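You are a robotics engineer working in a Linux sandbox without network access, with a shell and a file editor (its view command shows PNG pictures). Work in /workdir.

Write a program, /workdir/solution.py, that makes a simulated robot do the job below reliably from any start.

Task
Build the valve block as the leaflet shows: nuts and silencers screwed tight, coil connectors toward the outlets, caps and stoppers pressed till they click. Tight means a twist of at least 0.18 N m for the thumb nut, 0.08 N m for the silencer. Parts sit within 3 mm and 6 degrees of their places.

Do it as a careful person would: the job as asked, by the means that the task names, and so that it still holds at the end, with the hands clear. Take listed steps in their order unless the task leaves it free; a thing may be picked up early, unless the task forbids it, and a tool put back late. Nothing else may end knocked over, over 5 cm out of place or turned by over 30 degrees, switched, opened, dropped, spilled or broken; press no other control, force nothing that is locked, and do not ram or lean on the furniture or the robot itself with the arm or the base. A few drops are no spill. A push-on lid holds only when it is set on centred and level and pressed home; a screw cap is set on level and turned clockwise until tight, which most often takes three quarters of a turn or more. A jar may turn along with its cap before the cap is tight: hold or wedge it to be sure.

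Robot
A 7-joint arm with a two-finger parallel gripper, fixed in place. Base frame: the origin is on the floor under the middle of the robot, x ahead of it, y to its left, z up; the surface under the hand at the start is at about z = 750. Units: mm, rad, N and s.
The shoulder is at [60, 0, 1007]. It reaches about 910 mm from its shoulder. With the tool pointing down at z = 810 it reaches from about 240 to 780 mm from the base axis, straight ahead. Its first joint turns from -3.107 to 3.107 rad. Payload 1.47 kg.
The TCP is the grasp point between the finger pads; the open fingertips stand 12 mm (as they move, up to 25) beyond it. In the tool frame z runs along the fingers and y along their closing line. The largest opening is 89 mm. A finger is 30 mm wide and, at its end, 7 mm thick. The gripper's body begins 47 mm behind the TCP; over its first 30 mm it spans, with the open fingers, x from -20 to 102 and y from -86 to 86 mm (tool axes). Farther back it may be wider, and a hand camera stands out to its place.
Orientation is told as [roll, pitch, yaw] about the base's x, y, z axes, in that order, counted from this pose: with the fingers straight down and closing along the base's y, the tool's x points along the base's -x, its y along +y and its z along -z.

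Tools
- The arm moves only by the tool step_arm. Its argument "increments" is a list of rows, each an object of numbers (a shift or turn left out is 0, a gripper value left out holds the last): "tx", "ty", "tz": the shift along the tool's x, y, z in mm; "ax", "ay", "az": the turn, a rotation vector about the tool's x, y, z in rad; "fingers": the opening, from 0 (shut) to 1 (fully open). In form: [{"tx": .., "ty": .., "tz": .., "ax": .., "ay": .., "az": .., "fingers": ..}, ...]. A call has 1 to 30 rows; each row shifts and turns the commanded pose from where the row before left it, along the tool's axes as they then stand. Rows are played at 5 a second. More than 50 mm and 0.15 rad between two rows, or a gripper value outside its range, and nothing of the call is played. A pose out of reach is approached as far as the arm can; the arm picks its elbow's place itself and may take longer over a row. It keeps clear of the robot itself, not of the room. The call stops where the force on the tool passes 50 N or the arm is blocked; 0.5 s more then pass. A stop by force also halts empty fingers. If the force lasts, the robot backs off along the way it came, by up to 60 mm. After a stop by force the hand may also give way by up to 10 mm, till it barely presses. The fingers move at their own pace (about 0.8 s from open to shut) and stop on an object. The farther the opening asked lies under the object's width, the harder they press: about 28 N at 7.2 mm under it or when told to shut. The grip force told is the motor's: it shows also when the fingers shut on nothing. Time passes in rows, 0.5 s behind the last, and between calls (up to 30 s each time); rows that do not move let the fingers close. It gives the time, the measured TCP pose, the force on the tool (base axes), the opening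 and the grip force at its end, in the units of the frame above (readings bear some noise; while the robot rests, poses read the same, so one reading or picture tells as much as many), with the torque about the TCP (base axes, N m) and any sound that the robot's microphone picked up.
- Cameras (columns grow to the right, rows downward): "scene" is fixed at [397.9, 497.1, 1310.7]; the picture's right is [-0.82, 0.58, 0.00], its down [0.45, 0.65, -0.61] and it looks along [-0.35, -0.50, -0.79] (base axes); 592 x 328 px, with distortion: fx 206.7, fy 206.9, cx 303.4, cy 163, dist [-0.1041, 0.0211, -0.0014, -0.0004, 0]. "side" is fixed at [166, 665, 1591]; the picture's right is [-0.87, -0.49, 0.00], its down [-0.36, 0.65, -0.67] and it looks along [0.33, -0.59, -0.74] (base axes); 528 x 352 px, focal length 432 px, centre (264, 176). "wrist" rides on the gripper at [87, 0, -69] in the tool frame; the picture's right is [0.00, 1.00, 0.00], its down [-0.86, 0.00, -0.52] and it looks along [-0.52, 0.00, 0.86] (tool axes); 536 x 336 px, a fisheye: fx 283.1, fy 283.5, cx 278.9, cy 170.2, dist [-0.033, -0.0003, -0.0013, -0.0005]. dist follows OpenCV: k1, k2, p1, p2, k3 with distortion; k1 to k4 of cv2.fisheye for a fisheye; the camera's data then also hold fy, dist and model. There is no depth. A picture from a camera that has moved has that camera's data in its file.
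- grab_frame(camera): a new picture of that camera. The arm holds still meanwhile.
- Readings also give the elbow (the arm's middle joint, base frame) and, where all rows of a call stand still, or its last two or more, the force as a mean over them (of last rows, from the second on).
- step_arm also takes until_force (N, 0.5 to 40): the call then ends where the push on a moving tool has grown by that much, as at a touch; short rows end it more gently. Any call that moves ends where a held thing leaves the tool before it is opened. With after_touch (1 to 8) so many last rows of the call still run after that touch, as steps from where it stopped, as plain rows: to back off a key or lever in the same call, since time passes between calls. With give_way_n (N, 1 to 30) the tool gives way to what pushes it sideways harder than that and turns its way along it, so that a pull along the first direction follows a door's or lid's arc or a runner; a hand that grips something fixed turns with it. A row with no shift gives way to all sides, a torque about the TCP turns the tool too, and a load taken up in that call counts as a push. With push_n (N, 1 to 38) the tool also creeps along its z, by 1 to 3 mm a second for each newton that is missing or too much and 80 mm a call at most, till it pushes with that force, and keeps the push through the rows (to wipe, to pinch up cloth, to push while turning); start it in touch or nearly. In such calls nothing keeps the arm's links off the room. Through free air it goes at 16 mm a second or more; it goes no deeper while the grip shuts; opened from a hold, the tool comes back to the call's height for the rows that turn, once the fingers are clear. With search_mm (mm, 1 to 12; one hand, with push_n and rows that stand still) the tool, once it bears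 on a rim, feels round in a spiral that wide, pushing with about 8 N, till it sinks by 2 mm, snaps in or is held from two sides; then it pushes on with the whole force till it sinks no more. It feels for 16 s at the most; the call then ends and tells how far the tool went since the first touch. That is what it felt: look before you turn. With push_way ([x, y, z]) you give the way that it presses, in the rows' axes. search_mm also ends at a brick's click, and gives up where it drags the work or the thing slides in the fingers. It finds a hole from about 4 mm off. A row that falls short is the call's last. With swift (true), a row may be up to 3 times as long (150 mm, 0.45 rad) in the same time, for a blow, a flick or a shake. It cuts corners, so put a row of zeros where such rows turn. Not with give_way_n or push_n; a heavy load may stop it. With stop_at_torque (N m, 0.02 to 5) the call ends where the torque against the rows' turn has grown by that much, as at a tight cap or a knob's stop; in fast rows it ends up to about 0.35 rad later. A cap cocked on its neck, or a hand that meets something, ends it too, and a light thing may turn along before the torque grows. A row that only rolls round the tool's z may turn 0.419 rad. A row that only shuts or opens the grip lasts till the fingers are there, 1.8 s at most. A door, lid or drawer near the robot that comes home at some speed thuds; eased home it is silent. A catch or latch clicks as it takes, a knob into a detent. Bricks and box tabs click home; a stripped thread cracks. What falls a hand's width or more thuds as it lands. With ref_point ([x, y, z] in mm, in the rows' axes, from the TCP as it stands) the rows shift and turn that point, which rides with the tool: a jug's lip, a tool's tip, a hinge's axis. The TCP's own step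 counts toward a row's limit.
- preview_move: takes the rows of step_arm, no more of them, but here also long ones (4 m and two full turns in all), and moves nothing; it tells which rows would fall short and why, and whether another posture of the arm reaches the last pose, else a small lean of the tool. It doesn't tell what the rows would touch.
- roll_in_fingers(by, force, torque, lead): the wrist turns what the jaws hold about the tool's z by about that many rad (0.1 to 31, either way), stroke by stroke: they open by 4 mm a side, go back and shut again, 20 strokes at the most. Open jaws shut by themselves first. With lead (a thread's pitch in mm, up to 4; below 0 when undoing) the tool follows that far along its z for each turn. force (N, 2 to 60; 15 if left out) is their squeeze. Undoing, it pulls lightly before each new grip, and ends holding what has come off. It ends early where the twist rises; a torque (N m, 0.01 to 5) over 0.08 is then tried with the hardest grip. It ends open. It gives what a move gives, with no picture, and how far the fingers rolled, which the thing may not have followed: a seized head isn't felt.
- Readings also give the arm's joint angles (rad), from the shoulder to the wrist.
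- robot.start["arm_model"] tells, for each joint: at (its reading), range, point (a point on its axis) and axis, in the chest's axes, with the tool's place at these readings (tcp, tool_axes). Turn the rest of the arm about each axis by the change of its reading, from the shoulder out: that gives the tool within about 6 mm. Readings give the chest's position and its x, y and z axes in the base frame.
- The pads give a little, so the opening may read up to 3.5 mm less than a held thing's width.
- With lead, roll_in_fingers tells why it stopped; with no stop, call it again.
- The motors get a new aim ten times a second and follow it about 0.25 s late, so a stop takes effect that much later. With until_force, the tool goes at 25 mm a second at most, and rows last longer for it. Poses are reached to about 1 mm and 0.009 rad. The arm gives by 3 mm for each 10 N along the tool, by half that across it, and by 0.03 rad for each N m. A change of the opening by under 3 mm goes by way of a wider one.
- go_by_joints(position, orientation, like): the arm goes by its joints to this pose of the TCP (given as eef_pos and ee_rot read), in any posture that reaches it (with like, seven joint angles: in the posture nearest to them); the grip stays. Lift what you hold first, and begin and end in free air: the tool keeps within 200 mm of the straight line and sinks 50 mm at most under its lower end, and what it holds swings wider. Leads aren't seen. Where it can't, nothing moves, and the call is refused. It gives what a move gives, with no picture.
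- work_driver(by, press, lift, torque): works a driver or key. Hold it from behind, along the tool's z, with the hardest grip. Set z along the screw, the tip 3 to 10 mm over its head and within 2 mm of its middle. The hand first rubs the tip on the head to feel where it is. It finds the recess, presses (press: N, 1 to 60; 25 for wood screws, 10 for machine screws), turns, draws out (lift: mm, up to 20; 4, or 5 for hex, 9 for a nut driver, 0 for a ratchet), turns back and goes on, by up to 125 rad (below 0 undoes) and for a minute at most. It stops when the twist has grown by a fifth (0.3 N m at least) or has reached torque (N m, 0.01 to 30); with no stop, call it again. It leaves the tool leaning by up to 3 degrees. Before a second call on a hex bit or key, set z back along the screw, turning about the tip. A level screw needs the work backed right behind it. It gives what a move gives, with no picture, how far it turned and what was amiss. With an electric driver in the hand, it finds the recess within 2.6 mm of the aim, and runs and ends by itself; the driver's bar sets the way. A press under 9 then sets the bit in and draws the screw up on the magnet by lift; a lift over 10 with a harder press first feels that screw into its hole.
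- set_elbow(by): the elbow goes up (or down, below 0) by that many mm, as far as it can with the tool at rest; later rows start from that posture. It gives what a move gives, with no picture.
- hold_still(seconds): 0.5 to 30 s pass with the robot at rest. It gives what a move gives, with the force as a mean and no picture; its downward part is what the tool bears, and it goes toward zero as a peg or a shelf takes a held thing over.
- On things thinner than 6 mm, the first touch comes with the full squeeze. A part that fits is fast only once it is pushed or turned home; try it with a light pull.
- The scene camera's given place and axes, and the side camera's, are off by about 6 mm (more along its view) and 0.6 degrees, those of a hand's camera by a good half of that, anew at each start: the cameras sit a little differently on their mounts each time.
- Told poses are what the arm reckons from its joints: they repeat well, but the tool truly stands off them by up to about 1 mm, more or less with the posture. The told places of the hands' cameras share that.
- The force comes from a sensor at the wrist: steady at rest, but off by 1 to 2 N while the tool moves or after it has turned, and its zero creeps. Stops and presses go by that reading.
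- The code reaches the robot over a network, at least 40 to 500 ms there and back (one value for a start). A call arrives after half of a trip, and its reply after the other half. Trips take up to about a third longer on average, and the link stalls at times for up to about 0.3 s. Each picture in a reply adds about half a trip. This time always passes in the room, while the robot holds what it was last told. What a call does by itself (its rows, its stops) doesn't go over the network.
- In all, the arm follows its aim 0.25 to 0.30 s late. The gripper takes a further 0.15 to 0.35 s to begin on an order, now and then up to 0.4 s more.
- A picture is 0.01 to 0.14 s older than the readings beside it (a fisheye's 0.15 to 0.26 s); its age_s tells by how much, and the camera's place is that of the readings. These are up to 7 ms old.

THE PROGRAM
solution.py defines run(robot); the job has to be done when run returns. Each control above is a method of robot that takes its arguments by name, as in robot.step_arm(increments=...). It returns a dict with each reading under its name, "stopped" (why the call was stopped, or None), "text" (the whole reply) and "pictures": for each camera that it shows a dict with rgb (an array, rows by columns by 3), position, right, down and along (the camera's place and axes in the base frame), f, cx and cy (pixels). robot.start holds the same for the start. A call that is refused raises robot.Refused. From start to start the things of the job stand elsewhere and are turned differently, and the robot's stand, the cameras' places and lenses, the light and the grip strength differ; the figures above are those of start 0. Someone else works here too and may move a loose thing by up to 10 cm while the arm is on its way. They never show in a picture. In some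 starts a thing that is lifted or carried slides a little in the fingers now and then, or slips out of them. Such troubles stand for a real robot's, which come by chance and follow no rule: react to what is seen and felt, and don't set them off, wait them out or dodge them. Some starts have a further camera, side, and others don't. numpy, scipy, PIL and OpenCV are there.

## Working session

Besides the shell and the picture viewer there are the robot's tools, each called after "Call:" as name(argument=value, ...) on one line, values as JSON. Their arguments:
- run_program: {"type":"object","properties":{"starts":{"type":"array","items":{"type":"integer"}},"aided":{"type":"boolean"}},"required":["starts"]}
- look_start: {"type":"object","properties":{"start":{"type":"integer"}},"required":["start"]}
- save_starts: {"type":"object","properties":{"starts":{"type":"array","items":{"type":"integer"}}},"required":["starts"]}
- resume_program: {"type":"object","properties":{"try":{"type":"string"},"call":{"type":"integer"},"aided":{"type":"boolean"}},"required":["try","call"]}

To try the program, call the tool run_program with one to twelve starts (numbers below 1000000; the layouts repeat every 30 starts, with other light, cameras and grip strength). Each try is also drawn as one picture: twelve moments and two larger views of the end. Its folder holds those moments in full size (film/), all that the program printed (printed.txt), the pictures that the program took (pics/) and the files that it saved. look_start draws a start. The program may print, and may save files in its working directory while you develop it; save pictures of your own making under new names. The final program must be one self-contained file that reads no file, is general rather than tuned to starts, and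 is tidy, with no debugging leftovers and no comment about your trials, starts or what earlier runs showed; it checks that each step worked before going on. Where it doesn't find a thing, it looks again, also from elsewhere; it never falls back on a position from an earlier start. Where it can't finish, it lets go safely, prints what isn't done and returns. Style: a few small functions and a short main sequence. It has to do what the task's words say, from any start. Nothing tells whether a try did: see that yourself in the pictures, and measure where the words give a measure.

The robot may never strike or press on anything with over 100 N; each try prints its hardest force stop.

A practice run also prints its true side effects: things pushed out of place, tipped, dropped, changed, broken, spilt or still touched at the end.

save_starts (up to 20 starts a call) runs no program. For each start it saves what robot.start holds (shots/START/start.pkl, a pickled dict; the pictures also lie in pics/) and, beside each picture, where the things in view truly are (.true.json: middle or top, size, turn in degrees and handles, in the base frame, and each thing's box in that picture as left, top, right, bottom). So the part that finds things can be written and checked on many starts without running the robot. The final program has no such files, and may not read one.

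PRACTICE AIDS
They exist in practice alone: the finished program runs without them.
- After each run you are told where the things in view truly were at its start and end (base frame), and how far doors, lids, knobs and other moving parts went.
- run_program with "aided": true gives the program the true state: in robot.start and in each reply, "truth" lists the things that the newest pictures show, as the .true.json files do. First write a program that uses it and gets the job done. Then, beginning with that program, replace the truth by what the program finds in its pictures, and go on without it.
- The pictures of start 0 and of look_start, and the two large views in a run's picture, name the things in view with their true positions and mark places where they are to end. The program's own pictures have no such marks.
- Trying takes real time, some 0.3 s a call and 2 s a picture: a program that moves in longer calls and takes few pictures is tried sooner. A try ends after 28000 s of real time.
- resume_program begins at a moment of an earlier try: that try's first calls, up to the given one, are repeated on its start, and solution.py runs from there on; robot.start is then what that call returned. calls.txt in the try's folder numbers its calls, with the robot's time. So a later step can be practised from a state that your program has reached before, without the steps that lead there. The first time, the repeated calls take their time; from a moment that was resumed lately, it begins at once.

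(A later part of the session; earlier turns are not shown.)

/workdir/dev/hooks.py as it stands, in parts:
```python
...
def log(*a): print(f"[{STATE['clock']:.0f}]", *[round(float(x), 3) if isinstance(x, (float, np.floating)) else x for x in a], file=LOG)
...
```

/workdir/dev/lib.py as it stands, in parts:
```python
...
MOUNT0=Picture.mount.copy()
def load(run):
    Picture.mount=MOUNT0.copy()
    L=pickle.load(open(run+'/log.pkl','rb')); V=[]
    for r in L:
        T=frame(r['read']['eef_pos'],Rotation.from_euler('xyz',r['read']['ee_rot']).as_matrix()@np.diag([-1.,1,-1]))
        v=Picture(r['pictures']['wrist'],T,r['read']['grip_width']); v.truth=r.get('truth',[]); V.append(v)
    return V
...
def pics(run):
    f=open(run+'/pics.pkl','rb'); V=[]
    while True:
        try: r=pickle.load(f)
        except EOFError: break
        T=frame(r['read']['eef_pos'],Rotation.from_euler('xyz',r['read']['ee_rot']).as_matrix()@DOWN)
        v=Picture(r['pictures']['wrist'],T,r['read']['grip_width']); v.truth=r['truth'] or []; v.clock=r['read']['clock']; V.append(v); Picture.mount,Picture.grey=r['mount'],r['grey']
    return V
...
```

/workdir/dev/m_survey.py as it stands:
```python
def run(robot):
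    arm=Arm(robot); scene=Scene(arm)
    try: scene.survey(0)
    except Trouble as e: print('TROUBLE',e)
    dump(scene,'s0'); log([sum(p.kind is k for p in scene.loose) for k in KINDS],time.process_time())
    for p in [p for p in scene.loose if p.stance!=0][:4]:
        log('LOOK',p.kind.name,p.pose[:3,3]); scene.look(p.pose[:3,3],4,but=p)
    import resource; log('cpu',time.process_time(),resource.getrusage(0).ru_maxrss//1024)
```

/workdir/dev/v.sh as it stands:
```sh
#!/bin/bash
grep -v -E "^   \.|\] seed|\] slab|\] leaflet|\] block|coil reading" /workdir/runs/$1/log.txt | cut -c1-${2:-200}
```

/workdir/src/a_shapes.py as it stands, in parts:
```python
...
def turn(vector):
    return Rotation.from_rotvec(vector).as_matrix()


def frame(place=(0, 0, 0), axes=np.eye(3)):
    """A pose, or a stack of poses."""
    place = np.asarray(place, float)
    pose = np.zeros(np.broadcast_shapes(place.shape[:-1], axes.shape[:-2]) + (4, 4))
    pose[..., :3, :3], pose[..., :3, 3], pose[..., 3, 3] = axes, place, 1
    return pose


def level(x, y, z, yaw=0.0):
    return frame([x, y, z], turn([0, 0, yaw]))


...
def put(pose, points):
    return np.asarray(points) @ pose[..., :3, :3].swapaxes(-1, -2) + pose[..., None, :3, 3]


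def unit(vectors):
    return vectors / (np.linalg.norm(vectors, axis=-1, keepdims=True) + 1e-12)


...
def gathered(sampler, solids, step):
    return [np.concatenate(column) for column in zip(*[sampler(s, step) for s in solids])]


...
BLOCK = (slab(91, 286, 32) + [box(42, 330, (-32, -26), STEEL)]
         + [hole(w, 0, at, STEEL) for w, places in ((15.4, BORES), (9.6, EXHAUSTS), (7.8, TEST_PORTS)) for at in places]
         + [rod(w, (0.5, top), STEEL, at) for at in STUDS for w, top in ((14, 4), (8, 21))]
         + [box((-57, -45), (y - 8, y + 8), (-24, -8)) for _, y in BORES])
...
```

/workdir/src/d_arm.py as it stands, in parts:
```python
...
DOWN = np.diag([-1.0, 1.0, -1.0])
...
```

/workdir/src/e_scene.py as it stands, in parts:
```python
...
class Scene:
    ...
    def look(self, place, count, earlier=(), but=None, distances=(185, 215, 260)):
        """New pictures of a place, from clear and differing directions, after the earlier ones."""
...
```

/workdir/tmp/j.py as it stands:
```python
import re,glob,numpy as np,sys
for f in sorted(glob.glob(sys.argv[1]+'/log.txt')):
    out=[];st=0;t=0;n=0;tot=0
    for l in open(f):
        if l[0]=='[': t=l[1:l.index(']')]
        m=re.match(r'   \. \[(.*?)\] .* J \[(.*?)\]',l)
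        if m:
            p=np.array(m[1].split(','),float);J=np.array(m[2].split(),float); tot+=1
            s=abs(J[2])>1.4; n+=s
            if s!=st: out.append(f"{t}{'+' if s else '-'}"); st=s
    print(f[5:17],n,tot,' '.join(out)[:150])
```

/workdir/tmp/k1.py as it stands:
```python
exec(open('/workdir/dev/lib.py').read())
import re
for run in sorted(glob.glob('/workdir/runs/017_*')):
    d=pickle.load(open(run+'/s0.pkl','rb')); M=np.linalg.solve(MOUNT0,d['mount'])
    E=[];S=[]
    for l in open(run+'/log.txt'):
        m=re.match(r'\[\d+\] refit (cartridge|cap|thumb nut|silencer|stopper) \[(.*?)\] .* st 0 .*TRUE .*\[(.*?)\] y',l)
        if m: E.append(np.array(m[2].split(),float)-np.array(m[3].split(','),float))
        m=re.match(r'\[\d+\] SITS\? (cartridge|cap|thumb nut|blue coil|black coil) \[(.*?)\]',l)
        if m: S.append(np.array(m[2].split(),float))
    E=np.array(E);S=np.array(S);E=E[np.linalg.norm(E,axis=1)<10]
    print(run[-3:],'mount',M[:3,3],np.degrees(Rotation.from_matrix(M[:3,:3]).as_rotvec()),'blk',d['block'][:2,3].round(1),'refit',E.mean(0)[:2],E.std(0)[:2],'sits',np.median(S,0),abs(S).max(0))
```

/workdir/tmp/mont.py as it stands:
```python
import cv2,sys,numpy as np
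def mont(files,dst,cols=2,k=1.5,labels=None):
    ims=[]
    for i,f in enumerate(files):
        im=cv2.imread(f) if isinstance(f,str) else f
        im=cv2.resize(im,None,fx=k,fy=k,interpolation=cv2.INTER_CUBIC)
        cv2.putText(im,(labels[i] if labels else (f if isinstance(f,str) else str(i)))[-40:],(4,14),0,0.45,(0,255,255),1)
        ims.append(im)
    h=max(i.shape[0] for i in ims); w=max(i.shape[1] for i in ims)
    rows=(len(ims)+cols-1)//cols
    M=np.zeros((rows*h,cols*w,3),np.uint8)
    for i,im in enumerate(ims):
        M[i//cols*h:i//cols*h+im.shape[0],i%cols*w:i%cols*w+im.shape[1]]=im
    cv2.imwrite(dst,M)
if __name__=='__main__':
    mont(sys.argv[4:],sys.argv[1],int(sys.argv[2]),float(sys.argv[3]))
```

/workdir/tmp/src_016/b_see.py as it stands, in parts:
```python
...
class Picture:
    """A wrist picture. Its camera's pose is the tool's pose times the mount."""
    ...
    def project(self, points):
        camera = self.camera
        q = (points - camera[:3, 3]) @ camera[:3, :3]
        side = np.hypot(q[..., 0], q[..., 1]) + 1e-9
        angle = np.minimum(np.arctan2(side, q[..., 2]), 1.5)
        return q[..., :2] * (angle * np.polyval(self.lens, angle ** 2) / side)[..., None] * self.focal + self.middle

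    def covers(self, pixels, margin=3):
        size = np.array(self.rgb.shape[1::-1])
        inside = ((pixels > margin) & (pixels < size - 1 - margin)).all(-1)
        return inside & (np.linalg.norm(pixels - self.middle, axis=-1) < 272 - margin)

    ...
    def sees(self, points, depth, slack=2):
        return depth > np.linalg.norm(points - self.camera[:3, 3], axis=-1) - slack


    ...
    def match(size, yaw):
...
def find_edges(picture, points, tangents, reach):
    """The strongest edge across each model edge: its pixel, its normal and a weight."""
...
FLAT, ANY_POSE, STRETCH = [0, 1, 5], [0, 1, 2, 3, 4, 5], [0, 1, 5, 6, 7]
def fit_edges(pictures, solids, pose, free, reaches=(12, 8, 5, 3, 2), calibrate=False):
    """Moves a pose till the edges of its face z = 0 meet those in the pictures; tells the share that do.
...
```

```bash
cd /workdir; python3 tmp/j.py 'runs/017*'; python3 - <<'E'
import pickle
d=pickle.load(open('shots/0/start.pkl','rb'))
print(d['arm_model'])
E
grep -n -m1 "preview" runs/017_start130/log.txt | cut -c1-700; grep -n -m1 "preview" runs/017_start131/log.txt | cut -c1-700; grep -n -m1 "preview" runs/017_start140/log.txt | cut -c1-700
```

```text
017_start120 49 377 995+ 1041- 1041+ 1057- 1068+ 1098- 1098+ 1168- 1168+ 1177- 1266+ 1273-
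017_start122 152 391 1104+ 1243- 1260+ 1275- 1292+ 1355- 1355+ 1355- 1380+ 1418- 1426+ 1460- 1469+ 1571- 1571+ 1615- 1615+ 1615-
017_start123 39 522 158+ 158- 170+ 170- 182+ 234- 1388+ 1394- 1411+ 1411- 1685+ 1691- 1720+ 1726- 1726+ 1726- 1726+
017_start127 146 391 184+ 184- 318+ 318- 337+ 1106- 1115+ 1153- 1162+ 1199-
017_start129 7 352 973+ 981- 1097+ 1103- 1287+ 1287- 1287+ 1287-
017_start130 139 418 435+ 452- 500+ 500- 1244+ 1277- 1277+ 1321- 1321+ 1409- 1413+ 1509- 1509+ 1597- 1597+ 1607- 1607+ 1607- 1607+ 1704- 1712+ 1747- 1755+
017_start131 87 320 949+ 988- 996+ 1016- 1016+ 1025- 1041+ 1066- 1066+ 1143- 1201+ 1237- 1246+ 1246- 1246+
017_start134 10 406 208+ 208- 810+ 810- 1018+ 1027- 1052+ 1052- 1088+ 1095-
017_start136 193 540 150+ 157- 174+ 182- 194+ 378- 410+ 543- 552+ 560- 616+ 777- 777+ 790- 797+ 802- 816+ 823- 823+ 823- 852+ 869- 869+ 906- 906+ 906- 906+ 918- 925+ 932- 
017_start140 51 371 989+ 995- 1075+ 1075- 1133+ 1151- 1163+ 1244- 1247+ 1247- 1375+
017_start145 135 365 154+ 180- 189+ 216- 224+ 695- 732+ 904- 904+ 913- 913+ 943- 1019+ 1028-
017_start146 136 363 281+ 290- 939+ 1120- 1120+ 1212- 1212+ 1224- 1248+ 1386- 1386+ 1386- 1480+ 1489- 1525+ 1525- 1525+ 1525-
{'at': [1.33238, -0.81856, -0.9067, 2.09649, -0.61488, 1.61827, -2.55848], 'range': [[-3.05433, 3.05433], [-2.02458, 2.05949], [-3.05433, 3.05433], [-0.05236, 3.15905], [-3.05433, 3.05433], [-1.65806, 3.10669], [-3.05433, 3.05433]], 'point': [[60.0, 0.0, 0.0], [60.0, 0.0, 0.0], [9.5, -207.9, 200.2], [54.9, -196.2, 223.8], [362.7, -47.0, 303.0], [362.7, -47.0, 303.0], [426.2, -5.4, 206.0]], 'axis': [[0.0, 0.0, 1.0], [-0.9717, 0.2362, 0.0], [-0.1725, -0.7095, 0.6833], [-0.4718, 0.6684, 0.5749], [0.8345, 0.5491, 0.0464], [-0.5497, 0.8354, -0.0016], [0.0001, -0.0019, -1.0]], 'slides': [False, False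, False, False, False, False, False], 'tcp': [426.2, -5.7, 56.2], 'tool_axes': [[-1.0, 0.0011, -0.0001], [0.0011, 1.0, -0.0019], [0.0001, -0.0019, -1.0]]}
640:[1337] preview 9 would fall short: row 6 (row 6: joint 1 at its end (1 is at the shoulder); short by 12.0 mm and 0.07 rad; another posture of the arm reaches the last pose) [([478.0, -418.0, 851.0], 430, -0.3), ([494.0, -410.0, 853.0], 460, -0.3), ([511.0, -402.0, 856.0], 492, -0.2), ([527.0, -394.0, 859.0], 526, -0.2), ([543.0, -386.0, 861.0], 562, -0.1), ([560.0, -378.0, 861.0], 598, -0.1), ([560.0, -378.0, 861.0], 598, -0.1), ([560.0, -378.0, 861.0], 598, -0.1), ([560.0, -378.0, 861.0], 598, -0.1)]
452:[963] preview 10 would fall short: row 4, 5, 6, 7 (row 4: joint 1 at its end (1 is at the shoulder); short by 6.0 mm and 0.052 rad; another posture of the arm reaches the last pose) [([460.0, -389.0, 871.0], 474, -2.1), ([465.0, -404.0, 871.0], 492, -2.1), ([470.0, -419.0, 869.0], 511, -2.1), ([475.0, -434.0, 867.0], 531, -2.0), ([479.0, -448.0, 865.0], 553, -2.0), ([484.0, -463.0, 862.0], 575, -1.9), ([489.0, -478.0, 860.0], 598, -1.9), ([489.0, -478.0, 860.0], 598, -1.9), ([489.0, -478.0, 858.0], 597, -1.9), ([489.0, -478.0, 858.0], 597, -1.9)]
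610:[1145] preview 9 would fall short: row 6 (row 6: joint 1 at its end (1 is at the shoulder); short by 11.0 mm and 0.07 rad; another posture of the arm reaches the last pose) [([496.0, -404.0, 867.0], 436, -0.3), ([512.0, -395.0, 869.0], 466, -0.3), ([528.0, -387.0, 872.0], 499, -0.2), ([544.0, -379.0, 875.0], 533, -0.2), ([560.0, -370.0, 878.0], 569, -0.1), ([576.0, -362.0, 878.0], 605, -0.1), ([576.0, -362.0, 878.0], 605, -0.1), ([576.0, -362.0, 878.0], 605, -0.1), ([576.0, -362.0, 878.0], 605, -0.1)]
```

```bash
cd /workdir; cat > tmp/j2.py <<'E'
import re,sys,numpy as np
f,a,b=sys.argv[1],float(sys.argv[2]),float(sys.argv[3]); t=0
for l in open(f'runs/{f}/log.txt'):
    if l[0]=='[': t=float(l[1:l.index(']')])
    m=re.match(r'   \. \[(.*?)\] \[(.*?)\] .* J \[(.*?)\]',l)
    if m and a<=t<=b: print(int(t),np.array(m[1].split(','),float).round().astype(int),np.array(m[2].split(','),float).round(1),m[3])
E
python3 tmp/j2.py 017_start131 925 965; echo; python3 tmp/j2.py 017_start136 140 200
```

```text
929 [ 431 -186  817] [ 0.  -0.   2.2] -1.3  0.1  0.8  2.4 -0.1  0.6  0.5
934 [ 431 -186  789] [ 0.  -0.   2.2] -1.3  0.2  0.8  2.4 -0.3  0.6  0.7
934 [ 431 -186  789] [ 0.  -0.   2.2] -1.3  0.2  0.8  2.4 -0.3  0.6  0.7
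938 [ 431 -186  818] [ 0.  -0.   2.2] -1.3  0.1  0.9  2.4 -0.2  0.6  0.6
938 [ 566 -132  881] [ 0.  -0.   3.1] -1.1  0.4  0.9  1.9 -0.4  1.   0. 
943 [ 565 -131  878] [0.  0.  3.1] -1.1  0.4  0.9  2.  -0.4  1.   0. 
943 [ 566 -131  831] [ 0.  -0.   3.1] -1.1  0.5  0.9  2.  -0.5  0.9  0.1
949 [ 566 -131  831] [ 0.  -0.   3.1] -1.1  0.5  0.9  2.  -0.5  0.9  0.1
949 [ 565 -131  866] [0.  0.  3.1] -1.1  0.5  0.9  2.  -0.4  0.9  0.1
949 [ 515 -133  893] [-0.   0.4  3.1] -1.5 -0.2  1.2  2.5  0.7  0.4 -0.8
949 [507 -87 906] [ 0.  -0.2 -2.2] -2.  -0.2  1.8  2.1  0.1  1.  -1.2
959 [ 460 -389  871] [ 0.  -0.1 -1.7] -3.  -0.6  2.1  1.9  0.5  0.9 -2.5
963 [ 460 -393  872] [ 0.  -0.2  3.1] -3.  -0.9  1.9  1.6  0.8  1.3 -1.2

141 [761 331 861] [ 0.   0.4 -2.8]  0.1  1.2  0.9  0.9 -1.   1.   0.4
143 [389 349 824] [ 0.   0.3 -1.8] -0.7  0.8  1.4  2.4 -1.1  0.6  0.1
147 [389 349 808] [ 0.   0.3 -1.8] -0.6  0.8  1.3  2.4 -1.2  0.6  0.1
150 [389 349 808] [ 0.   0.3 -1.8] -0.6  0.8  1.3  2.4 -1.2  0.6  0.1
150 [389 349 872] [ 0.   0.3 -1.8] -0.8  0.8  1.5  2.4 -1.   0.7  0. 
150 [387 301 863] [-0.   0.4 -1.6] -1.   0.9  1.6  2.4 -1.   0.7 -0.2
150 [313 352 878] [ 0.  -0.1 -1.6] -0.4  0.6  1.5  2.1 -0.7  1.2 -0. 
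157 [390 352 857] [ 0.  -0.  -1.3] -0.4  0.8  1.4  2.1 -0.9  1.1 -0.4
160 [390 353 817] [ 0.  -0.  -1.3] -0.4  0.8  1.3  2.1 -1.   1.  -0.4
160 [390 353 817] [-0.  -0.  -1.3] -0.4  0.8  1.3  2.1 -1.   1.  -0.4
164 [390 352 856] [ 0.  -0.  -1.3] -0.4  0.8  1.4  2.1 -0.9  1.1 -0.4
164 [564  73 858] [-0. -0. -3.] -0.9  0.6  1.2  2.  -0.7  1.   0.5
170 [565  73 856] [-0. -0. -3.] -0.9  0.6  1.2  2.  -0.7  1.   0.5
170 [566  74 830] [-0. -0. -3.] -0.9  0.7  1.1  2.  -0.7  1.   0.5
174 [565  73 831] [-0. -0. -3.] -0.9  0.6  1.1  2.  -0.7  1.   0.5
174 [565  74 876] [-0.  0. -3.] -0.9  0.6  1.2  2.  -0.6  1.   0.4
174 [487 124 876] [ 0.   0.4 -2.8] -1.6  0.4  1.8  2.6 -0.9  0.4  0.5
174 [505   4 877] [-0.   0.4  3. ] -1.9  0.4  1.9  2.6 -0.9  0.4  0.8
182 [516  79 992] [0.  0.4 3. ] -1.9  0.5  2.2  2.4 -0.8  0.8  0.8
182 [631 143 989] [ 0.  -0.2  3. ] -2.3 -0.7  2.2  1.2  0.6  1.7  0. 
182 [574 -21 989] [ 0.  -0.2  2.6] -2.3 -0.5  1.9  1.6  0.5  1.5  0.2
182 [472  52 989] [ 0.  -0.2  1.1] -1.4 -0.8  1.1  2.2  0.8  1.4  1.5
194 [643 456 862] [0.  0.4 3.1] -1.8 -1.2  2.   1.1  0.8  1.   0.4
194 [605 560 863] [-0.   0.4 -2.7] -1.9 -1.2  2.2  0.9  0.9  1.   0.1
```

```bash
cd /workdir; cat > tmp/m1.py <<'E'
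exec(open('/workdir/dev/lib.py').read())
for run in sorted(glob.glob('runs/017_*')):
    f=open(run+'/pics.pkl','rb'); M=[]
    while True:
        try: r=pickle.load(f)
        except EOFError: break
        T=frame(r['read']['eef_pos'],Rotation.from_euler('xyz',r['read']['ee_rot']).as_matrix()@DOWN)
        w=r['pictures']['wrist']; C=frame(w['position'],np.c_[w['right'],w['down'],w['along']])
        M.append(np.linalg.solve(T,C))
    M=np.array(M); p=M[:,:3,3]; R=Rotation.from_matrix(M[:,:3,:3]); rv=(R.mean().inv()*R).as_rotvec()*1000
    print(run[-3:],len(M),p.mean(0),p.std(0),abs(p-p.mean(0)).max(0),'mrad',rv.std(0),abs(rv).max(0),w.get('age_s'),w['f'],w['cx'],w['cy'])
print({k:v for k,v in w.items() if k!='rgb'})
E
python3 tmp/m1.py; grep -c "not in reach" runs/017*/log.txt | tr '\n' ' '
```

```text
120 194 [ 86.74   0.32 -69.77] [0.45 0.43 0.22] [1.07 1.29 0.63] mrad [0.9  1.05 0.8 ] [2.44 3.15 2.63] 0.204 283.1 278.9 170.2
122 201 [ 86.68  -0.39 -69.88] [0.48 0.45 0.26] [1.1  1.21 1.15] mrad [1.06 1.04 0.8 ] [3.02 2.73 1.91] 0.201 283.1 278.9 170.2
123 276 [ 86.84  -0.3  -69.85] [0.53 0.53 0.25] [1.21 1.37 0.96] mrad [0.73 0.67 0.62] [2.14 1.7  1.73] 0.26 283.1 278.9 170.2
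127 203 [ 86.88   0.41 -69.93] [0.65 0.55 0.28] [1.62 1.52 0.99] mrad [0.75 0.77 0.91] [1.84 5.24 7.12] 0.2 283.1 278.9 170.2
129 177 [ 87.28  -0.12 -69.85] [0.53 0.57 0.28] [1.68 1.26 1.  ] mrad [1.03 1.03 0.82] [2.83 3.45 2.2 ] 0.207 283.1 278.9 170.2
130 225 [ 86.75  -0.31 -69.9 ] [0.52 0.48 0.25] [1.18 1.33 1.06] mrad [0.89 0.98 0.8 ] [2.77 2.81 2.46] 0.191 283.1 278.9 170.2
131 173 [ 87.03  -0.2  -69.92] [0.59 0.56 0.26] [1.72 1.3  0.78] mrad [0.83 0.77 0.68] [3.02 1.79 1.97] 0.243 283.1 278.9 170.2
134 207 [ 86.42  -0.07 -69.85] [0.36 0.47 0.24] [1.15 1.36 0.9 ] mrad [0.92 1.03 0.75] [2.93 3.7  2.18] 0.214 283.1 278.9 170.2
136 251 [ 86.57  -0.12 -69.77] [0.44 0.46 0.23] [1.1  1.06 0.86] mrad [0.95 0.88 0.68] [2.33 2.29 1.9 ] 0.177 283.1 278.9 170.2
140 201 [ 87.03  -0.17 -69.85] [0.55 0.56 0.23] [1.43 1.4  0.79] mrad [1.16 1.12 0.79] [2.69 2.56 2.33] 0.23 283.1 278.9 170.2
145 191 [ 87.01   0.25 -69.81] [0.5  0.49 0.26] [1.33 1.28 0.94] mrad [1.07 0.93 0.79] [2.62 2.97 3.22] 0.21 283.1 278.9 170.2
146 184 [ 86.45   0.14 -69.83] [0.45 0.44 0.25] [1.1  1.16 0.76] mrad [0.9  0.88 0.84] [2.4  2.58 3.1 ] 0.247 283.1 278.9 170.2
{'position': array([405.6, -90.4, 980.2]), 'right': array([ 0.65,  0.76, -0.  ]), 'down': array([ 0.59, -0.49,  0.64]), 'along': array([ 0.49, -0.41, -0.77]), 'f': 283.1, 'cx': 278.9, 'cy': 170.2, 'fy': 283.5, 'dist': array([-0.03, -0.  , -0.  , -0.  ]), 'model': 'fisheye', 'age_s': 0.247}
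runs/017_start120/log.txt:0 runs/017_start122/log.txt:0 runs/017_start123/log.txt:2 runs/017_start127/log.txt:0 runs/017_start129/log.txt:0 runs/017_start130/log.txt:269 runs/017_start131/log.txt:150 runs/017_start134/log.txt:0 runs/017_start136/log.txt:0 runs/017_start140/log.txt:301 runs/017_start145/log.txt:0 runs/017_start146/log.txt:0 
```

```bash
cd /workdir; dev/v.sh 017_start136 170 | grep -E "SITS|TROUBLE|plate|first touch|searched|stayed 0" | head -70
```

```text
[38] plate [660.74 129.99 771.56] [ 0.    0.   -0.02] 0.9
[78] TROUBLE the fingers do not hold the cartridge
[117] first touch [-0.14  0.28  1.89]
[126] SITS? cartridge [ 0.61 -0.21 -1.79] turn 0 q 0.47 TRUE cartridge [566.0, 19.0, 798.0] y121.0 t0
[174] first touch [ 1.23  1.   -0.6 ]
[182] SITS? cartridge [2.21 0.47 2.34] turn 0 q 0.432 TRUE cartridge [566.0, 73.0, 798.0] y15.0 t0
[182] TROUBLE the cartridge does not sit in its place
[240] first touch [ 1.37  0.35 31.7 ]
[256] searched [ 0.19  6.99 31.2 ] 
[259] first touch [ 0.4   1.13 31.2 ]
[268] searched [ 2.59 -7.59 30.6 ] 
[271] first touch [ 1.24 -3.1  31.4 ]
[284] searched [-6.1   3.21 26.5 ] stopped in row 5: it sank and bears again, or is held from t
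[286] TROUBLE the cartridge did not go in
[314] first touch [-0.97 -3.26 30.  ]
[331] searched [-3.43 -3.85 23.4 ] 
[334] first touch [-1.59 -0.45 24.7 ]
[351] searched [-11.02  -2.65  22.51] 
[354] first touch [-2.36 -0.52 23.2 ]
[371] searched [-5.28 -2.26 22.6 ] 
[372] TROUBLE the cartridge did not go in
[402] first touch [ 0.16 -0.05 -1.  ]
[410] SITS? cartridge [ 1.05 -0.38 -1.27] turn 0 q 0.461 TRUE cartridge [566.0, 73.0, 798.0] y-49.0 t0
[500] TROUBLE the fingers do not hold the cartridge
[577] first touch [ 0.61  0.35 -1.2 ]
[585] SITS? cartridge [ 0.9   0.42 -1.35] turn 0 q 0.471 TRUE cartridge [566.0, 127.0, 798.0] y105.0 t0
[674] first touch [ 0.4  -0.05 17.8 ]
[692] searched [ 1.01 -0.08  0.4 ] 
[700] SITS? cartridge [ 1.47 -0.56 -0.27] turn 0 q 0.491 TRUE cartridge [566.0, 181.0, 798.0] y-98.0 t0
[705] plate [662.24 129.7  772.47] [ 0.    0.   -0.02] 0.85
[705] refit plate [662.24 129.7  772.47] moved [ 1.5  -0.29  0.9 ] st 0 q 0.851 TRUE ing plate [662.0, 130.0, 769.0] y-91.0 t0
[705] grasp plate cost 9.018 w 34.0 46.0 direct True lean 0.0 stretch 540.866 wind 1.801
[711] stayed 0.467 [ 0.13 -1.88  0.  ] -0.001
[711] TROUBLE a plate was moved
[726] plate [663.21 130.57 773.09] [ 0.    0.   -0.02] 0.84
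[733] plate [662.27 130.58 774.5 ] [ 0.    0.   -0.02] 0.86
[733] refit plate [662.27 130.58 774.5 ] moved [-0.94  0.01  1.4 ] st 0 q 0.857 TRUE ing plate [662.0, 130.0, 769.0] y-91.0 t0
[733] grasp plate cost 7.585 w 34.0 46.0 direct True lean 0.0 stretch 541.197 wind -1.338
[738] stayed 0.654 [0.69 0.44 0.  ] -0.001
[745] hold plate true off [ 0.26  0.07 -3.99] tilt 0
[750] first touch [ 1.07  0.29 12.2 ]
[769] searched [ 2.98  2.36 -0.71] 
[777] SITS? plate [2.69 1.6  2.81] turn 0.071 q 0.712 TRUE ing plate [567.0, 100.0, 789.0] y-90.0 t0
[777] TROUBLE the plate does not sit in its place
[790] plate [566.69 101.37 792.95] [0. 0. 0.] 0.72
[797] plate [565.97 100.14 790.5 ] [0. 0. 0.] 0.8
[797] refit plate [565.97 100.14 790.5 ] moved [-0.72 -1.23 -2.45] st 0 q 0.8 TRUE ing plate [567.0, 100.0, 789.0] y-90.0 t0
[797] grasp plate cost 12.116 w 34.0 46.0 direct True lean 0.0 stretch 442.371 wind -1.377
[802] stayed 0.425 [ 0.46 -1.66  0.  ] -0.001
[802] TROUBLE a plate was moved
[816] plate [566.9   99.73 792.99] [0. 0. 0.] 0.77
[823] plate [566.65  97.84 790.14] [-0.01 -0.19 -0.01] 0.61
[823] refit plate [566.65  97.84 790.14] moved [-0.25 -1.89 -2.85] st None q 0.614 TRUE ing plate [567.0, 100.0, 789.0] y-90.0 t0
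[823] TROUBLE the hand cannot get to a plate
[852] plate [565.6   99.   791.11] [ 0.02 -0.07 -0.  ] 0.63
[852] refit plate [565.6   99.   791.11] moved [-1.05  1.16  0.97] st None q 0.627 TRUE ing plate [567.0, 100.0, 789.0] y-90.0 t0
[852] grasp plate cost 74.785 w 34.0 46.0 direct False lean -3.953 stretch 423.9 wind 1.772
[856] stayed 0.642 [0.56 0.76 0.05] -0.004
[866] hold plate true off [-0.97  0.65 -2.03] tilt 4
[878] plate [370.37 381.82 757.23] [0.  0.  0.2] 0.92
[878] refit plate [370.37 381.82 757.23] moved [0.37 1.94 1.23] st 0 q 0.916 TRUE ing plate [370.0, 381.0, 753.0] y-79.0 t0
[878] grasp plate cost 16.408 w 34.0 46.0 direct True lean 0.0 stretch 416.312 wind 2.261
[884] stayed 0.739 [-0.1  -2.63  0.  ] -0.002
[892] hold plate true off [-0.5  -0.04 -4.63] tilt 0
[898] first touch [1.05 0.35 3.73]
[906] SITS? plate [ 1.37 -2.39  1.54] turn 0.91 q 0.726 TRUE ing plate [566.0, 100.0, 789.0] y-90.0 t0
[906] TROUBLE the plate does not sit in its place
[918] plate [566.51  98.98 792.85] [ 0.  0. -0.] 0.73
[925] plate [564.81  99.76 790.74] [ 0.  0. -0.] 0.8
[925] refit plate [564.81  99.76 790.74] moved [-1.71  0.79 -2.1 ] st 0 q 0.796 TRUE ing plate [566.0, 100.0, 789.0] y-90.0 t0
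```

```bash
cd /workdir; cat > tmp/m2.py <<'E'
exec(open('/workdir/dev/lib.py').read())
def both(run):
    f=open(run+'/pics.pkl','rb'); V=[]
    while True:
        try: r=pickle.load(f)
        except EOFError: break
        T=frame(r['read']['eef_pos'],Rotation.from_euler('xyz',r['read']['ee_rot']).as_matrix()@DOWN)
        w=r['pictures']['wrist']; C=frame(w['position'],Rotation.from_matrix(np.c_[w['right'],w['down'],w['along']]).as_matrix())
        v=Picture(w,T,r['read']['grip_width']); v.T,v.C,v.clock,v.truth=T,C,r['read']['clock'],r['truth']; V.append(v); m=r['mount']
    return V,m
if __name__=='__main__':
  for run in sys.argv[1:]:
    V,m=both('runs/017_start'+run); d=pickle.load(open('runs/017_start'+run+'/s0.pkl','rb')); B=d['block']
    M=np.array([np.linalg.solve(v.T,v.C) for v in V]); Mm=frame(M[:,:3,3].mean(0),Rotation.from_matrix(M[:,:3,:3]).mean().as_matrix())
    U=[v for v in V if v.covers(v.project(B[:3,3]),40) and np.linalg.norm(v.C[:3,3]-B[:3,3])<380][:60]
    for mode in 'TC':
        for v in U: v.tool=v.T if mode=='T' else v.C@np.linalg.inv(Mm)
        Picture.mount=m.copy()
        P,met=fit_edges(U,BLOCK,B,FLAT,(5,3,2),calibrate=True)
        D=np.array([(fit_edges([v],BLOCK,P,FLAT,(5,3,2))[0]-P)[:2,3] for v in U])
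        print(run,mode,len(U),P[:2,3],round(met,3),'per picture',D.std(0),np.percentile(abs(D),90,axis=0),np.linalg.solve(MOUNT0,Picture.mount)[:3,3])
E
python3 tmp/m2.py 136 120 129 145
```

```text
136 T 60 [544.45 100.28] 0.646 per picture [0.97 1.01] [1.32 1.57] [ 0.49 -1.48 -6.57]
136 C 60 [543.63 100.48] 0.646 per picture [0.96 0.98] [1.43 1.53] [ 0.04 -1.33 -6.44]
120 T 60 [545.13   0.09] 0.769 per picture [0.35 0.56] [0.54 0.97] [ 1.35 -1.37 -4.22]
120 C 60 [545.13  -0.78] 0.766 per picture [0.38 0.63] [0.63 0.93] [ 1.91 -1.26 -4.15]
129 T 60 [ 545.17 -200.3 ] 0.764 per picture [0.48 0.57] [0.82 0.88] [ 0.59 -1.66 -7.48]
129 C 60 [ 546.41 -200.64] 0.755 per picture [0.5  0.53] [0.77 0.81] [ 0.48 -2.62 -7.7 ]
145 T 60 [545.23  50.01] 0.754 per picture [0.47 0.69] [0.65 1.17] [ 0.26 -0.35 -4.57]
145 C 60 [545.87  49.31] 0.749 per picture [0.49 0.65] [0.67 1.17] [ 0.43 -0.73 -4.56]
```

```bash
cd /workdir; python3 tmp/k1.py; cat > tmp/m3.py <<'E'
import sys; a=sys.argv[1:]; sys.argv=sys.argv[:1]
exec(open('/workdir/tmp/m2.py').read())
import re
AM=pickle.load(open('shots/0/start.pkl','rb'))['arm_model']
def fk(q):
    T=np.eye(4)
    for p,ax,q0,qq in zip(AM['point'],AM['axis'],AM['at'],q): T=T@frame(p)@frame(axes=turn(unit(np.array(ax))*(qq-q0)))@frame(-np.array(p))
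    return frame([0,0,1007])@T@frame(AM['tcp'],np.array(AM['tool_axes']).T)
for run in a:
    V,m=both('runs/017_start'+run); B=pickle.load(open('runs/017_start'+run+'/s0.pkl','rb'))['block']
    for l in open(f'runs/017_start{run}/log.txt'):
        mm=re.match(r'   \. \[.* J \[(.*?)\]',l)
        if mm: J=np.array(mm[1].split(),float)
        mm=re.match(r'   \. picture (\d+)',l)
        if mm: V[int(mm[1])].J=J
    U=[v for v in V if v.covers(v.project(B[:3,3]),40) and np.linalg.norm(v.C[:3,3]-B[:3,3])<380][:70]
    Picture.mount=m.copy(); P,met=fit_edges(U,BLOCK,B,FLAT,(5,3,2),calibrate=True); m=Picture.mount.copy()
    pts,tan=gathered(outline,[s for s in BLOCK if s.half[2]<.5],5); F=[]
    for v in U:
        Q=fit_edges([v],BLOCK,P,FLAT,(5,3,2))[0]; X=put(Q,pts); seen=v.sees(X,v.look(X[None],[])[1][0])
        F.append((v,seen,*find_edges(v,X[seen],(tan@Q[:3,:3].T)[seen],2)))
        T0=fk(v.J); v.jac=np.array([np.r_[(np.linalg.solve(T0,fk(v.J+1e-4*e)))[:3,3],Rotation.from_matrix(np.linalg.solve(T0,fk(v.J+1e-4*e))[:3,:3]).as_rotvec()]*1e4 for e in np.eye(7)])
    f0=U[0].focal.copy(); c0=U[0].middle.copy(); l0=U[0].lens.copy()
    def res(x,use):
        x=x*use; Picture.mount=m@frame(x[:3],turn(x[3:6]/200)); Q=P@level(x[6],x[7],x[9],x[8]/200); X=put(Q@np.diag([1+x[21]/45,1+x[22]/143,1,1]),pts); out=[]
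        for v,seen,px,n,w in F:
            d=x[10:17]/1000@v.jac; v.tool=v.T@frame(d[:3],turn(d[3:])); v.focal=f0+x[17]; v.middle=c0+x[18:20]; v.lens=l0+np.r_[0,0,0,x[20]/200,0]
            out.append(((v.project(X[seen])-px)*n).sum(1)*w)
        return np.concatenate(out+[0.05*x])
    for name,idx in dict(base=[],z=[9],joints=range(10,17),lens=range(17,21),size=[21,22],all=range(9,23)).items():
        use=np.zeros(23); use[:9]=1; use[list(idx)]=1
        r=least_squares(res,np.zeros(23),args=(use,),loss='cauchy',f_scale=.5,ftol=1e-4)
        print(run,name,round(r.cost),round(np.median(abs(r.fun)),3),'mount',np.linalg.solve(MOUNT0,m)[:3,3]+r.x[:3],'blk',P[:2,3]+r.x[6:8],r.x[list(idx)])
E
python3 tmp/m3.py 136 129
```

```text
120 mount [ 1.65 -1.76 -4.54] [-0.27  0.22  0.15] blk [545.1   0.2] refit [0.09 0.12] [0.54 0.49] sits [ 0.42 -0.11 -0.66] [1.13 1.2  1.48]
122 mount [1.39 0.06 4.35] [-0.08  0.24 -0.27] blk [594.7  49.9] refit [-0.27 -0.42] [0.4  0.41] sits [ 0.25 -0.12 -0.76] [0.94 0.79 1.52]
123 mount [-2.8  -2.78 -5.23] [-0.31  0.13 -0.39] blk [595.    0.3] refit [0.09 0.27] [0.28 0.48] sits [ 0.61  0.12 -0.22] [1.36 0.96 1.12]
127 mount [ 1.03  2.69 -6.02] [ 0.01  0.31 -0.46] blk [594.8  -0.3] refit [ 0.14 -0.39] [0.57 0.4 ] sits [ 0.6  -0.2  -0.54] [1.09 1.1  1.46]
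129 mount [ 0.79 -2.27 -7.38] [-0.22  0.27  0.24] blk [ 545.  -200.3] refit [ 0.24 -0.47] [0.54 0.51] sits [ 0.47 -0.06 -0.89] [1.15 0.95 1.76]
130 mount [ 1.91 -0.73 -3.83] [ 0.04  0.04 -0.02] blk [544.6  -0.2] refit [-0.43 -0.  ] [0.27 0.38] sits [ 0.29 -0.24 -0.21] [0.69 0.85 1.17]
131 mount [-1.69 -1.41 -0.29] [ 0.1  -0.25 -0.15] blk [545.  -50.3] refit [0.48 0.02] [0.36 0.5 ] sits [ 0.12 -0.14  0.17] [1.08 0.68 0.96]
134 mount [-0.46  0.14  0.19] [ 0.25 -0.23  0.14] blk [545.2  49.4] refit [ 0.3  -0.34] [0.55 0.5 ] sits [ 0.53  0.06 -0.28] [1.4  1.3  1.27]
136 mount [ 1.62 -2.31 -7.74] [-0.91  0.14 -0.23] blk [543.5  99.9] refit [-0.41 -0.15] [1.01 1.1 ] sits [ 0.98 -0.29 -1.31] [2.21 2.   2.43]
140 mount [ 3.82 -1.36 -3.7 ] [-0.05  0.09 -0.1 ] blk [544.9 -49.8] refit [0.08 0.22] [0.42 0.5 ] sits [ 0.34 -0.25 -0.62] [0.9  0.85 1.17]
145 mount [ 0.22  0.62 -4.88] [0.15 0.03 0.18] blk [545.   50.1] refit [0.05 0.03] [0.37 0.26] sits [ 0.43 -0.14  0.09] [1.14 0.89 0.91]
146 mount [ 0.66 -1.31  3.  ] [-0.27  0.19 -0.19] blk [ 544.6 -198.7] refit [-0.46  0.15] [0.81 0.61] sits [ 0.62 -0.32  0.05] [1.49 1.39 1.67]
136 base 3405 0.618 mount [ 0.5  -1.87 -6.17] blk [544.76 100.2 ] []
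136 z 3376 0.62 mount [ 0.71 -2.3  -5.56] blk [544.8  100.24] [-0.94]
136 joints 1773 0.306 mount [ 6.83 -1.45 -5.26] blk [545.21  99.37] [  2.85  -6.02  -2.25  -0.95  -0.32   1.13 -58.12]
136 lens 3392 0.613 mount [ 0.62 -1.73 -8.04] blk [544.75 100.19] [ 2.07 -0.4   0.08 -0.6 ]
136 size 3367 0.597 mount [ 0.44 -1.98 -5.94] blk [544.78 100.17] [ 0.03 -0.55]
136 all 1442 0.218 mount [ 2.88 -1.2  -5.26] blk [544.88  99.69] [  0.09   3.78  -6.38  -2.24  -0.89  -0.35   1.7  -14.76   0.86   0.32  -0.1   -0.24  -0.32  -0.87]
129 base 1925 0.335 mount [ 0.57 -1.79 -7.46] blk [ 545.22 -200.28] []
129 z 1911 0.326 mount [ 0.57 -1.51 -7.83] blk [ 545.2  -200.28] [0.38]
129 joints 1891 0.323 mount [ 0.67 -1.82 -7.57] blk [ 545.05 -200.5 ] [-0.52 -0.74 -0.18  1.41  0.48 -1.36 -1.72]
129 lens 1886 0.317 mount [ 0.59 -1.77 -8.18] blk [ 545.24 -200.31] [ 0.51 -0.3   0.23  0.33]
129 size 1468 0.205 mount [ 0.37 -1.56 -6.55] blk [ 545.16 -200.26] [-0.34 -0.84]
129 all 1452 0.198 mount [ 0.39 -1.42 -7.04] blk [ 544.99 -199.9 ] [-0.01  0.44 -0.14  0.01  0.49  0.13  0.22 -0.33  0.41  0.25  0.08 -0.03 -0.33 -0.88]
```

```bash
cd /workdir; python3 - <<'E'
import json,glob,re,numpy as np,collections
t=json.load(open(glob.glob('shots/0/pics/*wrist*.true.json')[0])); t=t if isinstance(t,list) else t.get('things',t)
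for x in t:
    if 'block' in x['name'] or 'plate' in x['name']: print(x)
D=collections.defaultdict(list)
for run in sorted(glob.glob('runs/017_*')):
    if run.endswith('136'): continue
    bx=545 if run[-3:] in '120 129 130 131 134 140 145 146' else 595
    for l in open(run+'/log.txt'):
        m=re.match(r'\[\d+\] block \[(.*?)\]',l)
        if m: by=round(float(m[1].split()[1])/50)*50
        m=re.match(r'\[\d+\] SITS\? (.*?) \[(.*?)\] turn (\S+) q (\S+) TRUE .*\[(.*?)\] y',l)
        if m:
            c=np.array(m[5].split(','),float)-[bx,by,782]
            D[m[1].replace('blue ','').replace('black ',''),round(c[1]/4)*4].append(np.r_[np.array(m[2].split(),float),float(m[4]),c])
np.set_printoptions(precision=2,suppress=True,linewidth=170)
for k in sorted(D):
    a=np.array(D[k]); print(k,len(a),'sits',np.median(a[:,:3],0),'q',a[:,3].min(),np.median(a[:,3]),'true',a[:,4:].mean(0))
E
```

```text
{'name': 'retaining plate', 'centre': [651.0, 5.0, 769.0], 'size': [280.0, 34.0, 6.0], 'yaw': -98.0, 'tilt': 0, 'foot_top_z': [766.0, 772.0], 'box': [201, 199, 365, 232]}
('cap', -80) 17 sits [ 0.56 -0.3  -0.6 ] q 0.628 0.694 true [ 21.   -81.18  48.  ]
('cap', -28) 17 sits [ 0.48 -0.09 -0.9 ] q 0.672 0.768 true [ 21. -27.  48.]
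('cap', 28) 16 sits [ 0.59  0.07 -0.83] q 0.566 0.694 true [21. 27. 48.]
('cap', 80) 16 sits [ 0.59  0.15 -1.12] q 0.664 0.757 true [21. 81. 48.]
('cartridge', -80) 11 sits [ 0.47 -0.18 -0.95] q 0.442 0.491 true [ 21.   -81.09  16.  ]
('cartridge', -28) 11 sits [ 0.42 -0.18 -0.94] q 0.465 0.491 true [ 21.   -27.09  16.  ]
('cartridge', 28) 11 sits [ 0.41 -0.12 -0.93] q 0.432 0.492 true [20.91 27.   16.  ]
('cartridge', 80) 11 sits [ 0.4  -0.09 -1.05] q 0.46 0.493 true [21. 81. 16.]
('coil', -80) 29 sits [ 0.25 -0.28 -0.12] q 0.342 0.51 true [ 14.66 -81.1   25.  ]
('coil', -28) 28 sits [ 0.22 -0.17 -0.1 ] q 0.178 0.3035 true [ 14.79 -27.    25.  ]
('coil', -24) 1 sits [ 0.34 -0.29 -0.91] q 0.421 0.421 true [ 15. -26.  25.]
('coil', 28) 29 sits [ 0.53 -0.03 -0.04] q 0.397 0.486 true [15.1  27.14 25.  ]
('coil', 80) 28 sits [ 0.52  0.08 -0.29] q 0.174 0.2825 true [14.82 81.   25.  ]
('plate', 0) 11 sits [0.59 0.16 0.12] q 0.706 0.731 true [21.  0.  7.]
('silencer', -108) 11 sits [-0.01 -0.8  -1.23] q 0.519 0.573 true [ -27. -108.   13.]
('silencer', 108) 18 sits [ 0.52  0.55 -1.23] q 0.53 0.5625 true [-27. 108.  13.]
('stopper', -28) 18 sits [ 0.64 -0.17  0.55] q 0.546 0.5674999999999999 true [-27. -27.   3.]
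('stopper', 28) 11 sits [ 0.35 -0.01  0.59] q 0.519 0.547 true [-27.  27.   3.]
('thumb nut', -124) 8 sits [ 0.6  -0.9  -0.26] q 0.394 0.47350000000000003 true [  21. -124.   18.]
('thumb nut', 124) 21 sits [ 0.33  0.62 -0.25] q 0.376 0.486 true [ 21. 124.  18.]
```

```bash
cd /workdir; for r in runs/017_* runs/016_* runs/015_*; do echo -n "${r:5} "; grep -E "\] (slab|block)" $r/log.txt | cut -d' ' -f3- | tr -s ' ' | tr '\n' '|'; echo; done | cut -c1-230; cat tmp/k2.py
```

```text
017_start120 [545.06 0.15 782. ] -0.001 0.926|[590.76 286.31 774. ] 0.074 (200, 230) [181.28 210.81] 0.93|[ 616.65 -289.61 766. ] -0.228 (200, 230) [200.88 210.1 ] 0.88|
017_start122 [594.69 49.9 782. ] -0.002 0.882|[630.03 349.35 774. ] -0.002 (200, 230) [181.14 210.74] 0.92|[ 631.46 -232.1 766. ] -0.031 (200, 230) [200.57 210.02] 0.95|
017_start123 [595.04 0.26 782. ] 0.0 0.867|[630.07 300.25 774. ] 0.001 (180, 230) [180.85 210.25] 0.95|[ 639.6 -299.89 766. ] 0.0 (200, 210) [200.71 209.59] 0.96|
017_start127 [594.78 -0.33 782. ] -0.001 0.945|[630.15 300.11 774. ] -0.002 (180, 230) [181.39 210.64] 0.88|[ 678.37 -303.42 766. ] 0.132 (200, 230) [201.7 209.94] 0.96|
017_start129 [ 545.03 -200.27 782. ] -0.001 0.946|[580.18 100.04 774. ] 0.0 (200, 230) [181.55 210.55] 0.9|[ 605.14 -487.66 766. ] 0.038 (200, 230) [200.69 209.94] 0.93|
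017_start130 [544.56 -0.16 782. ] -0.0 0.94|[566.28 296. 774. ] -0.024 (180, 230) [182.93 210.54] 0.92|[ 600.17 -290.73 766. ] 0.068 (200, 230) [200.91 209.89] 0.9|
017_start131 [545.01 -50.29 782. ] -0.001 0.923|[578.6 250.09 774. ] 0.0 (200, 230) [184.52 210.26] 0.78|[ 578.44 -363.02 766. ] -0.067 (200, 230) [200.86 209.74] 0.93|
017_start134 [545.16 49.37 782. ] -0.002 0.944|[590.97 359.5 774. ] 0.015 (200, 230) [181.06 210.73] 0.99|[ 491.75 -285.71 766. ] 0.439 (200, 230) [199.89 210.03] 0.94|
017_start136 [543.55 99.9 782. ] -0.001 0.88|[559.2 402.37 774. ] -0.02 (200, 230) [182.38 209.52] 0.93|[ 557.36 -164.18 766. ] -0.044 (200, 230) [200.53 235.77] 0.7|
017_start140 [544.92 -49.78 782. ] -0.0 0.926|[613.7 255.4 774. ] -0.142 (200, 230) [181.04 210.46] 0.96|[ 589.92 -349.51 766. ] 0.001 (200, 210) [200.33 209.49] 0.94|
017_start145 [545.01 50.05 782. ] -0.001 0.932|[580.21 350.12 774. ] -0.001 (200, 230) [181.19 210.39] 0.93|[ 530.1 -257.5 766. ] 0.042 (200, 230) [200.45 209.72] 0.92|
017_start146 [ 544.59 -198.72 782. ] 0.0 0.907|[622.93 138.77 774. ] -0.235 (200, 230) [181.09 210.56] 0.91|[ 589.56 -498.65 766. ] 0.002 (200, 230) [200.08 210.23] 0.91|
016_start0 [544.61 0.26 782. ] -0.001 0.927|[589.97 286.45 774. ] 0.075 (200, 230) [180.94 210.76] 0.89|[ 616.16 -288.78 766. ] -0.227 (200, 230) [200.55 209.45] 0.85|
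016_start10 [544.05 -0.89 782. ] -0.003 0.891|[566.69 294.59 774. ] -0.026 (200, 230) [182.62 210.31] 0.95|[ 599.28 -291.49 766. ] 0.067 (200, 230) [200.56 209.56] 0.9|
016_start14 [543.83 49.88 782. ] -0.001 0.902|[589.44 359.27 774. ] 0.014 (200, 230) [180.82 209.84] 0.9|[ 490.37 -284.82 766. ] 0.44 (200, 230) [199.69 209.88] 0.93|
016_start17 [545.25 99.72 782. ] -0.0 0.916|[580.53 399.95 774. ] 0.0 (200, 230) [181.16 210.82] 0.97|[ 590.11 -200.78 766. ] -0.001 (200, 210) [201.1 210.01] 0.91|
016_start21 [594.9 -0.65 782. ] -0.002 0.927|[630.35 299.07 774. ] -0.002 (180, 230) [181.4 210.69] 0.94|[ 639.3 -300.88 766. ] -0.001 (200, 230) [200.83 210.1 ] 0.98|
016_start26 [ 545.17 -199.5 782. ] 0.0 0.896|[623.79 138.18 774. ] -0.235 (200, 230) [181.05 210.63] 0.91|[ 589.91 -499.65 766. ] 0.0 (200, 230) [200.55 210.11] 0.91|
016_start27 [545.58 100.2 782. ] -0.0 0.943|[580.59 400.6 774. ] -0.0 (200, 230) [181.47 210.82] 0.91|[ 590.47 -200.05 766. ] -0.001 (220, 210) [200.68 210.13] 0.96|
016_start5 [544.77 100.16 782. ] -0.0 0.903|[578.34 400.34 774. ] 0.001 (180, 230) [184.28 210.24] 0.79|[ 577.38 -187.39 766. ] -0.039 (200, 210) [200.85 209.87] 0.95|
015_start17 [545.34 99.6 782. ] -0.0 0.931|[580.49 399.61 774. ] 0.0 (200, 230) [180.93 210.29] 0.96|[ 590.05 -200.72 766. ] -0.001 (200, 210) [200.69 209.79] 0.9|
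015_start5 [544.9 100.26 782. ] -0.0 0.908|[578.53 400.37 774. ] 0.0 (200, 230) [184.25 210.3 ] 0.81|[ 577.34 -187.29 766. ] -0.039 (200, 210) [200.74 209.8 ] 0.96|
exec(open('/workdir/dev/lib.py').read())
run='/workdir/runs/'+sys.argv[1]
V=pics(run)[:12]; fixed,block,_,loose=scene_of(run+'/s0.pkl')
ims=[draw(V[i],fixed[1:]+solids_of(loose),k=1.2,step=4,col=(255,0,255)) for i in (0,1,3,4,6,8)]
mont(ims,'/workdir/tmp/a.png',2,1)
```

```bash
cd /workdir; ls runs | cut -d_ -f1 | uniq -c | tr '\n' ' '; echo; grep -h -i -E "slab|rack|tray" runs/00*/printed.txt runs/01[0-4]*/printed.txt runs/01[0-4]*/log.txt 2>/dev/null | cut -c1-140 | head -20; ls tmp/*.pkl tmp/*/ 2>/dev/null | head -80 | tr '\n' ' '; ls dev
```

```text
      1 002       1 004       1 005       1 006       1 007       1 008       4 009       2 010       1 011      12 012       1 013      12 014       2 015       8 016      12 017 
[40] slab [630.52 249.5  774.  ] -0.001 (200, 230) [180.89 210.49] 0.97
[40] slab [ 639.15 -350.44  766.  ] -0.001 (200, 210) [201.11 209.73] 0.9
[40] slab [579.43 249.34 774.  ] -0.001 (200, 230) [183.64 210.68] 0.85
[40] slab [ 578.55 -362.98  766.  ] -0.069 (200, 230) [200.33 209.86] 0.91
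[38] slab [588.07 359.9  774.  ] 0.016 (200, 230) [185.21 210.45] 0.74
[38] slab [ 491.97 -284.98  766.  ] 0.44 (200, 230) [199.53 210.01] 0.83
[50] slab [578.42 300.77 774.  ] 0.002 (180, 230) [183.9  210.55] 0.85
[50] slab [ 590.83 -292.09  766.  ] -0.058 (200, 210) [200.89 209.59] 0.92
[42] slab [613.91 255.4  774.  ] -0.142 (200, 230) [181.21 210.11] 0.9
[42] slab [ 589.76 -350.34  766.  ] 0.0 (200, 210) [200.62 209.73] 0.94
[47] slab [580.15 349.76 774.  ] -0.002 (200, 230) [181.38 210.76] 0.92
[47] slab [ 530.12 -257.76  766.  ] 0.042 (200, 230) [200.46 209.83] 0.92
[54] slab [624.02 136.32 774.  ] -0.239 (200, 230) [180.75 210.64] 0.98
[54] slab [ 588.23 -501.28  766.  ] -0.002 (200, 230) [200.61 209.72] 0.93
[40] slab [575.07 283.37 774.  ] -0.05 (200, 230) [181.2  210.76] 0.97
[40] slab [ 577.73 -277.49  766.  ] -0.047 (200, 230) [200.74 209.85] 0.92
[56] slab [629.5  349.79 774.  ] -0.0 (200, 230) [180.64 210.36] 0.91
[56] slab [ 631.64 -231.48  766.  ] -0.029 (200, 210) [200.76 209.45] 0.96
[54] slab [629.88 299.42 774.  ] -0.001 (200, 230) [181.17 210.25] 0.96
[54] slab [ 639.11 -300.33  766.  ] -0.001 (200, 210) [200.9  209.41] 0.99
tmp/col.pkl tmp/fix.pkl tmp/ref.pkl  tmp/src_016/: a_shapes.py b_see.py c_parts.py d_arm.py e_scene.py f_grasp.py g_build.py z_run.py  tmp/src_v0/: a_shapes.py b_see.py c_parts.py d_arm.py e_scene.py base0.py
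base1.py
build.py
geo.py
hooks.py
lib.py
m_survey.py
survey0.py
survey1.py
v.sh
```

```bash
cd /workdir; ls runs/012* -d | tr '\n' ' '; ls runs/014* -d | tr '\n' ' '; ls runs/012_start$(ls runs | grep 012 | head -1 | sed 's/.*start//'); grep -h -E "\] slab" runs/01[3-4]*/printed.txt runs/01[3-4]*/log.txt 2>/dev/null | awk -F'[][]' '{print $6}' | sort -n | tr '\n' '|'; grep -n -i -E "size|tray" dev/survey1.py dev/m_survey.py | head
```

```text
runs/012_start60 runs/012_start61 runs/012_start62 runs/012_start63 runs/012_start64 runs/012_start65 runs/012_start66 runs/012_start67 runs/012_start68 runs/012_start69 runs/012_start70 runs/012_start71 runs/014_start101 runs/014_start74 runs/014_start78 runs/014_start80 runs/014_start85 runs/014_start86 runs/014_start91 runs/014_start92 runs/014_start93 runs/014_start94 runs/014_start97 runs/014_start99 calls.txt
film
film.png
log.pkl
log.txt
pics
printed.txt
solution.py
180.64 210.36|180.75 210.64|180.89 210.49|181.14 210.59|181.17 210.25|181.2  210.76|181.21 210.11|181.24 210.41|181.38 210.76|181.4  210.42|183.64 210.68|183.9  210.55|185.21 210.45|199.53 210.01|200.2  209.87|200.33 209.86|200.44 231.99|200.46 209.83|200.61 209.72|200.62 209.73|200.74 209.85|200.76 209.45|200.89 209.59|200.9  209.41|201.11 209.73|201.25 210.07|
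```

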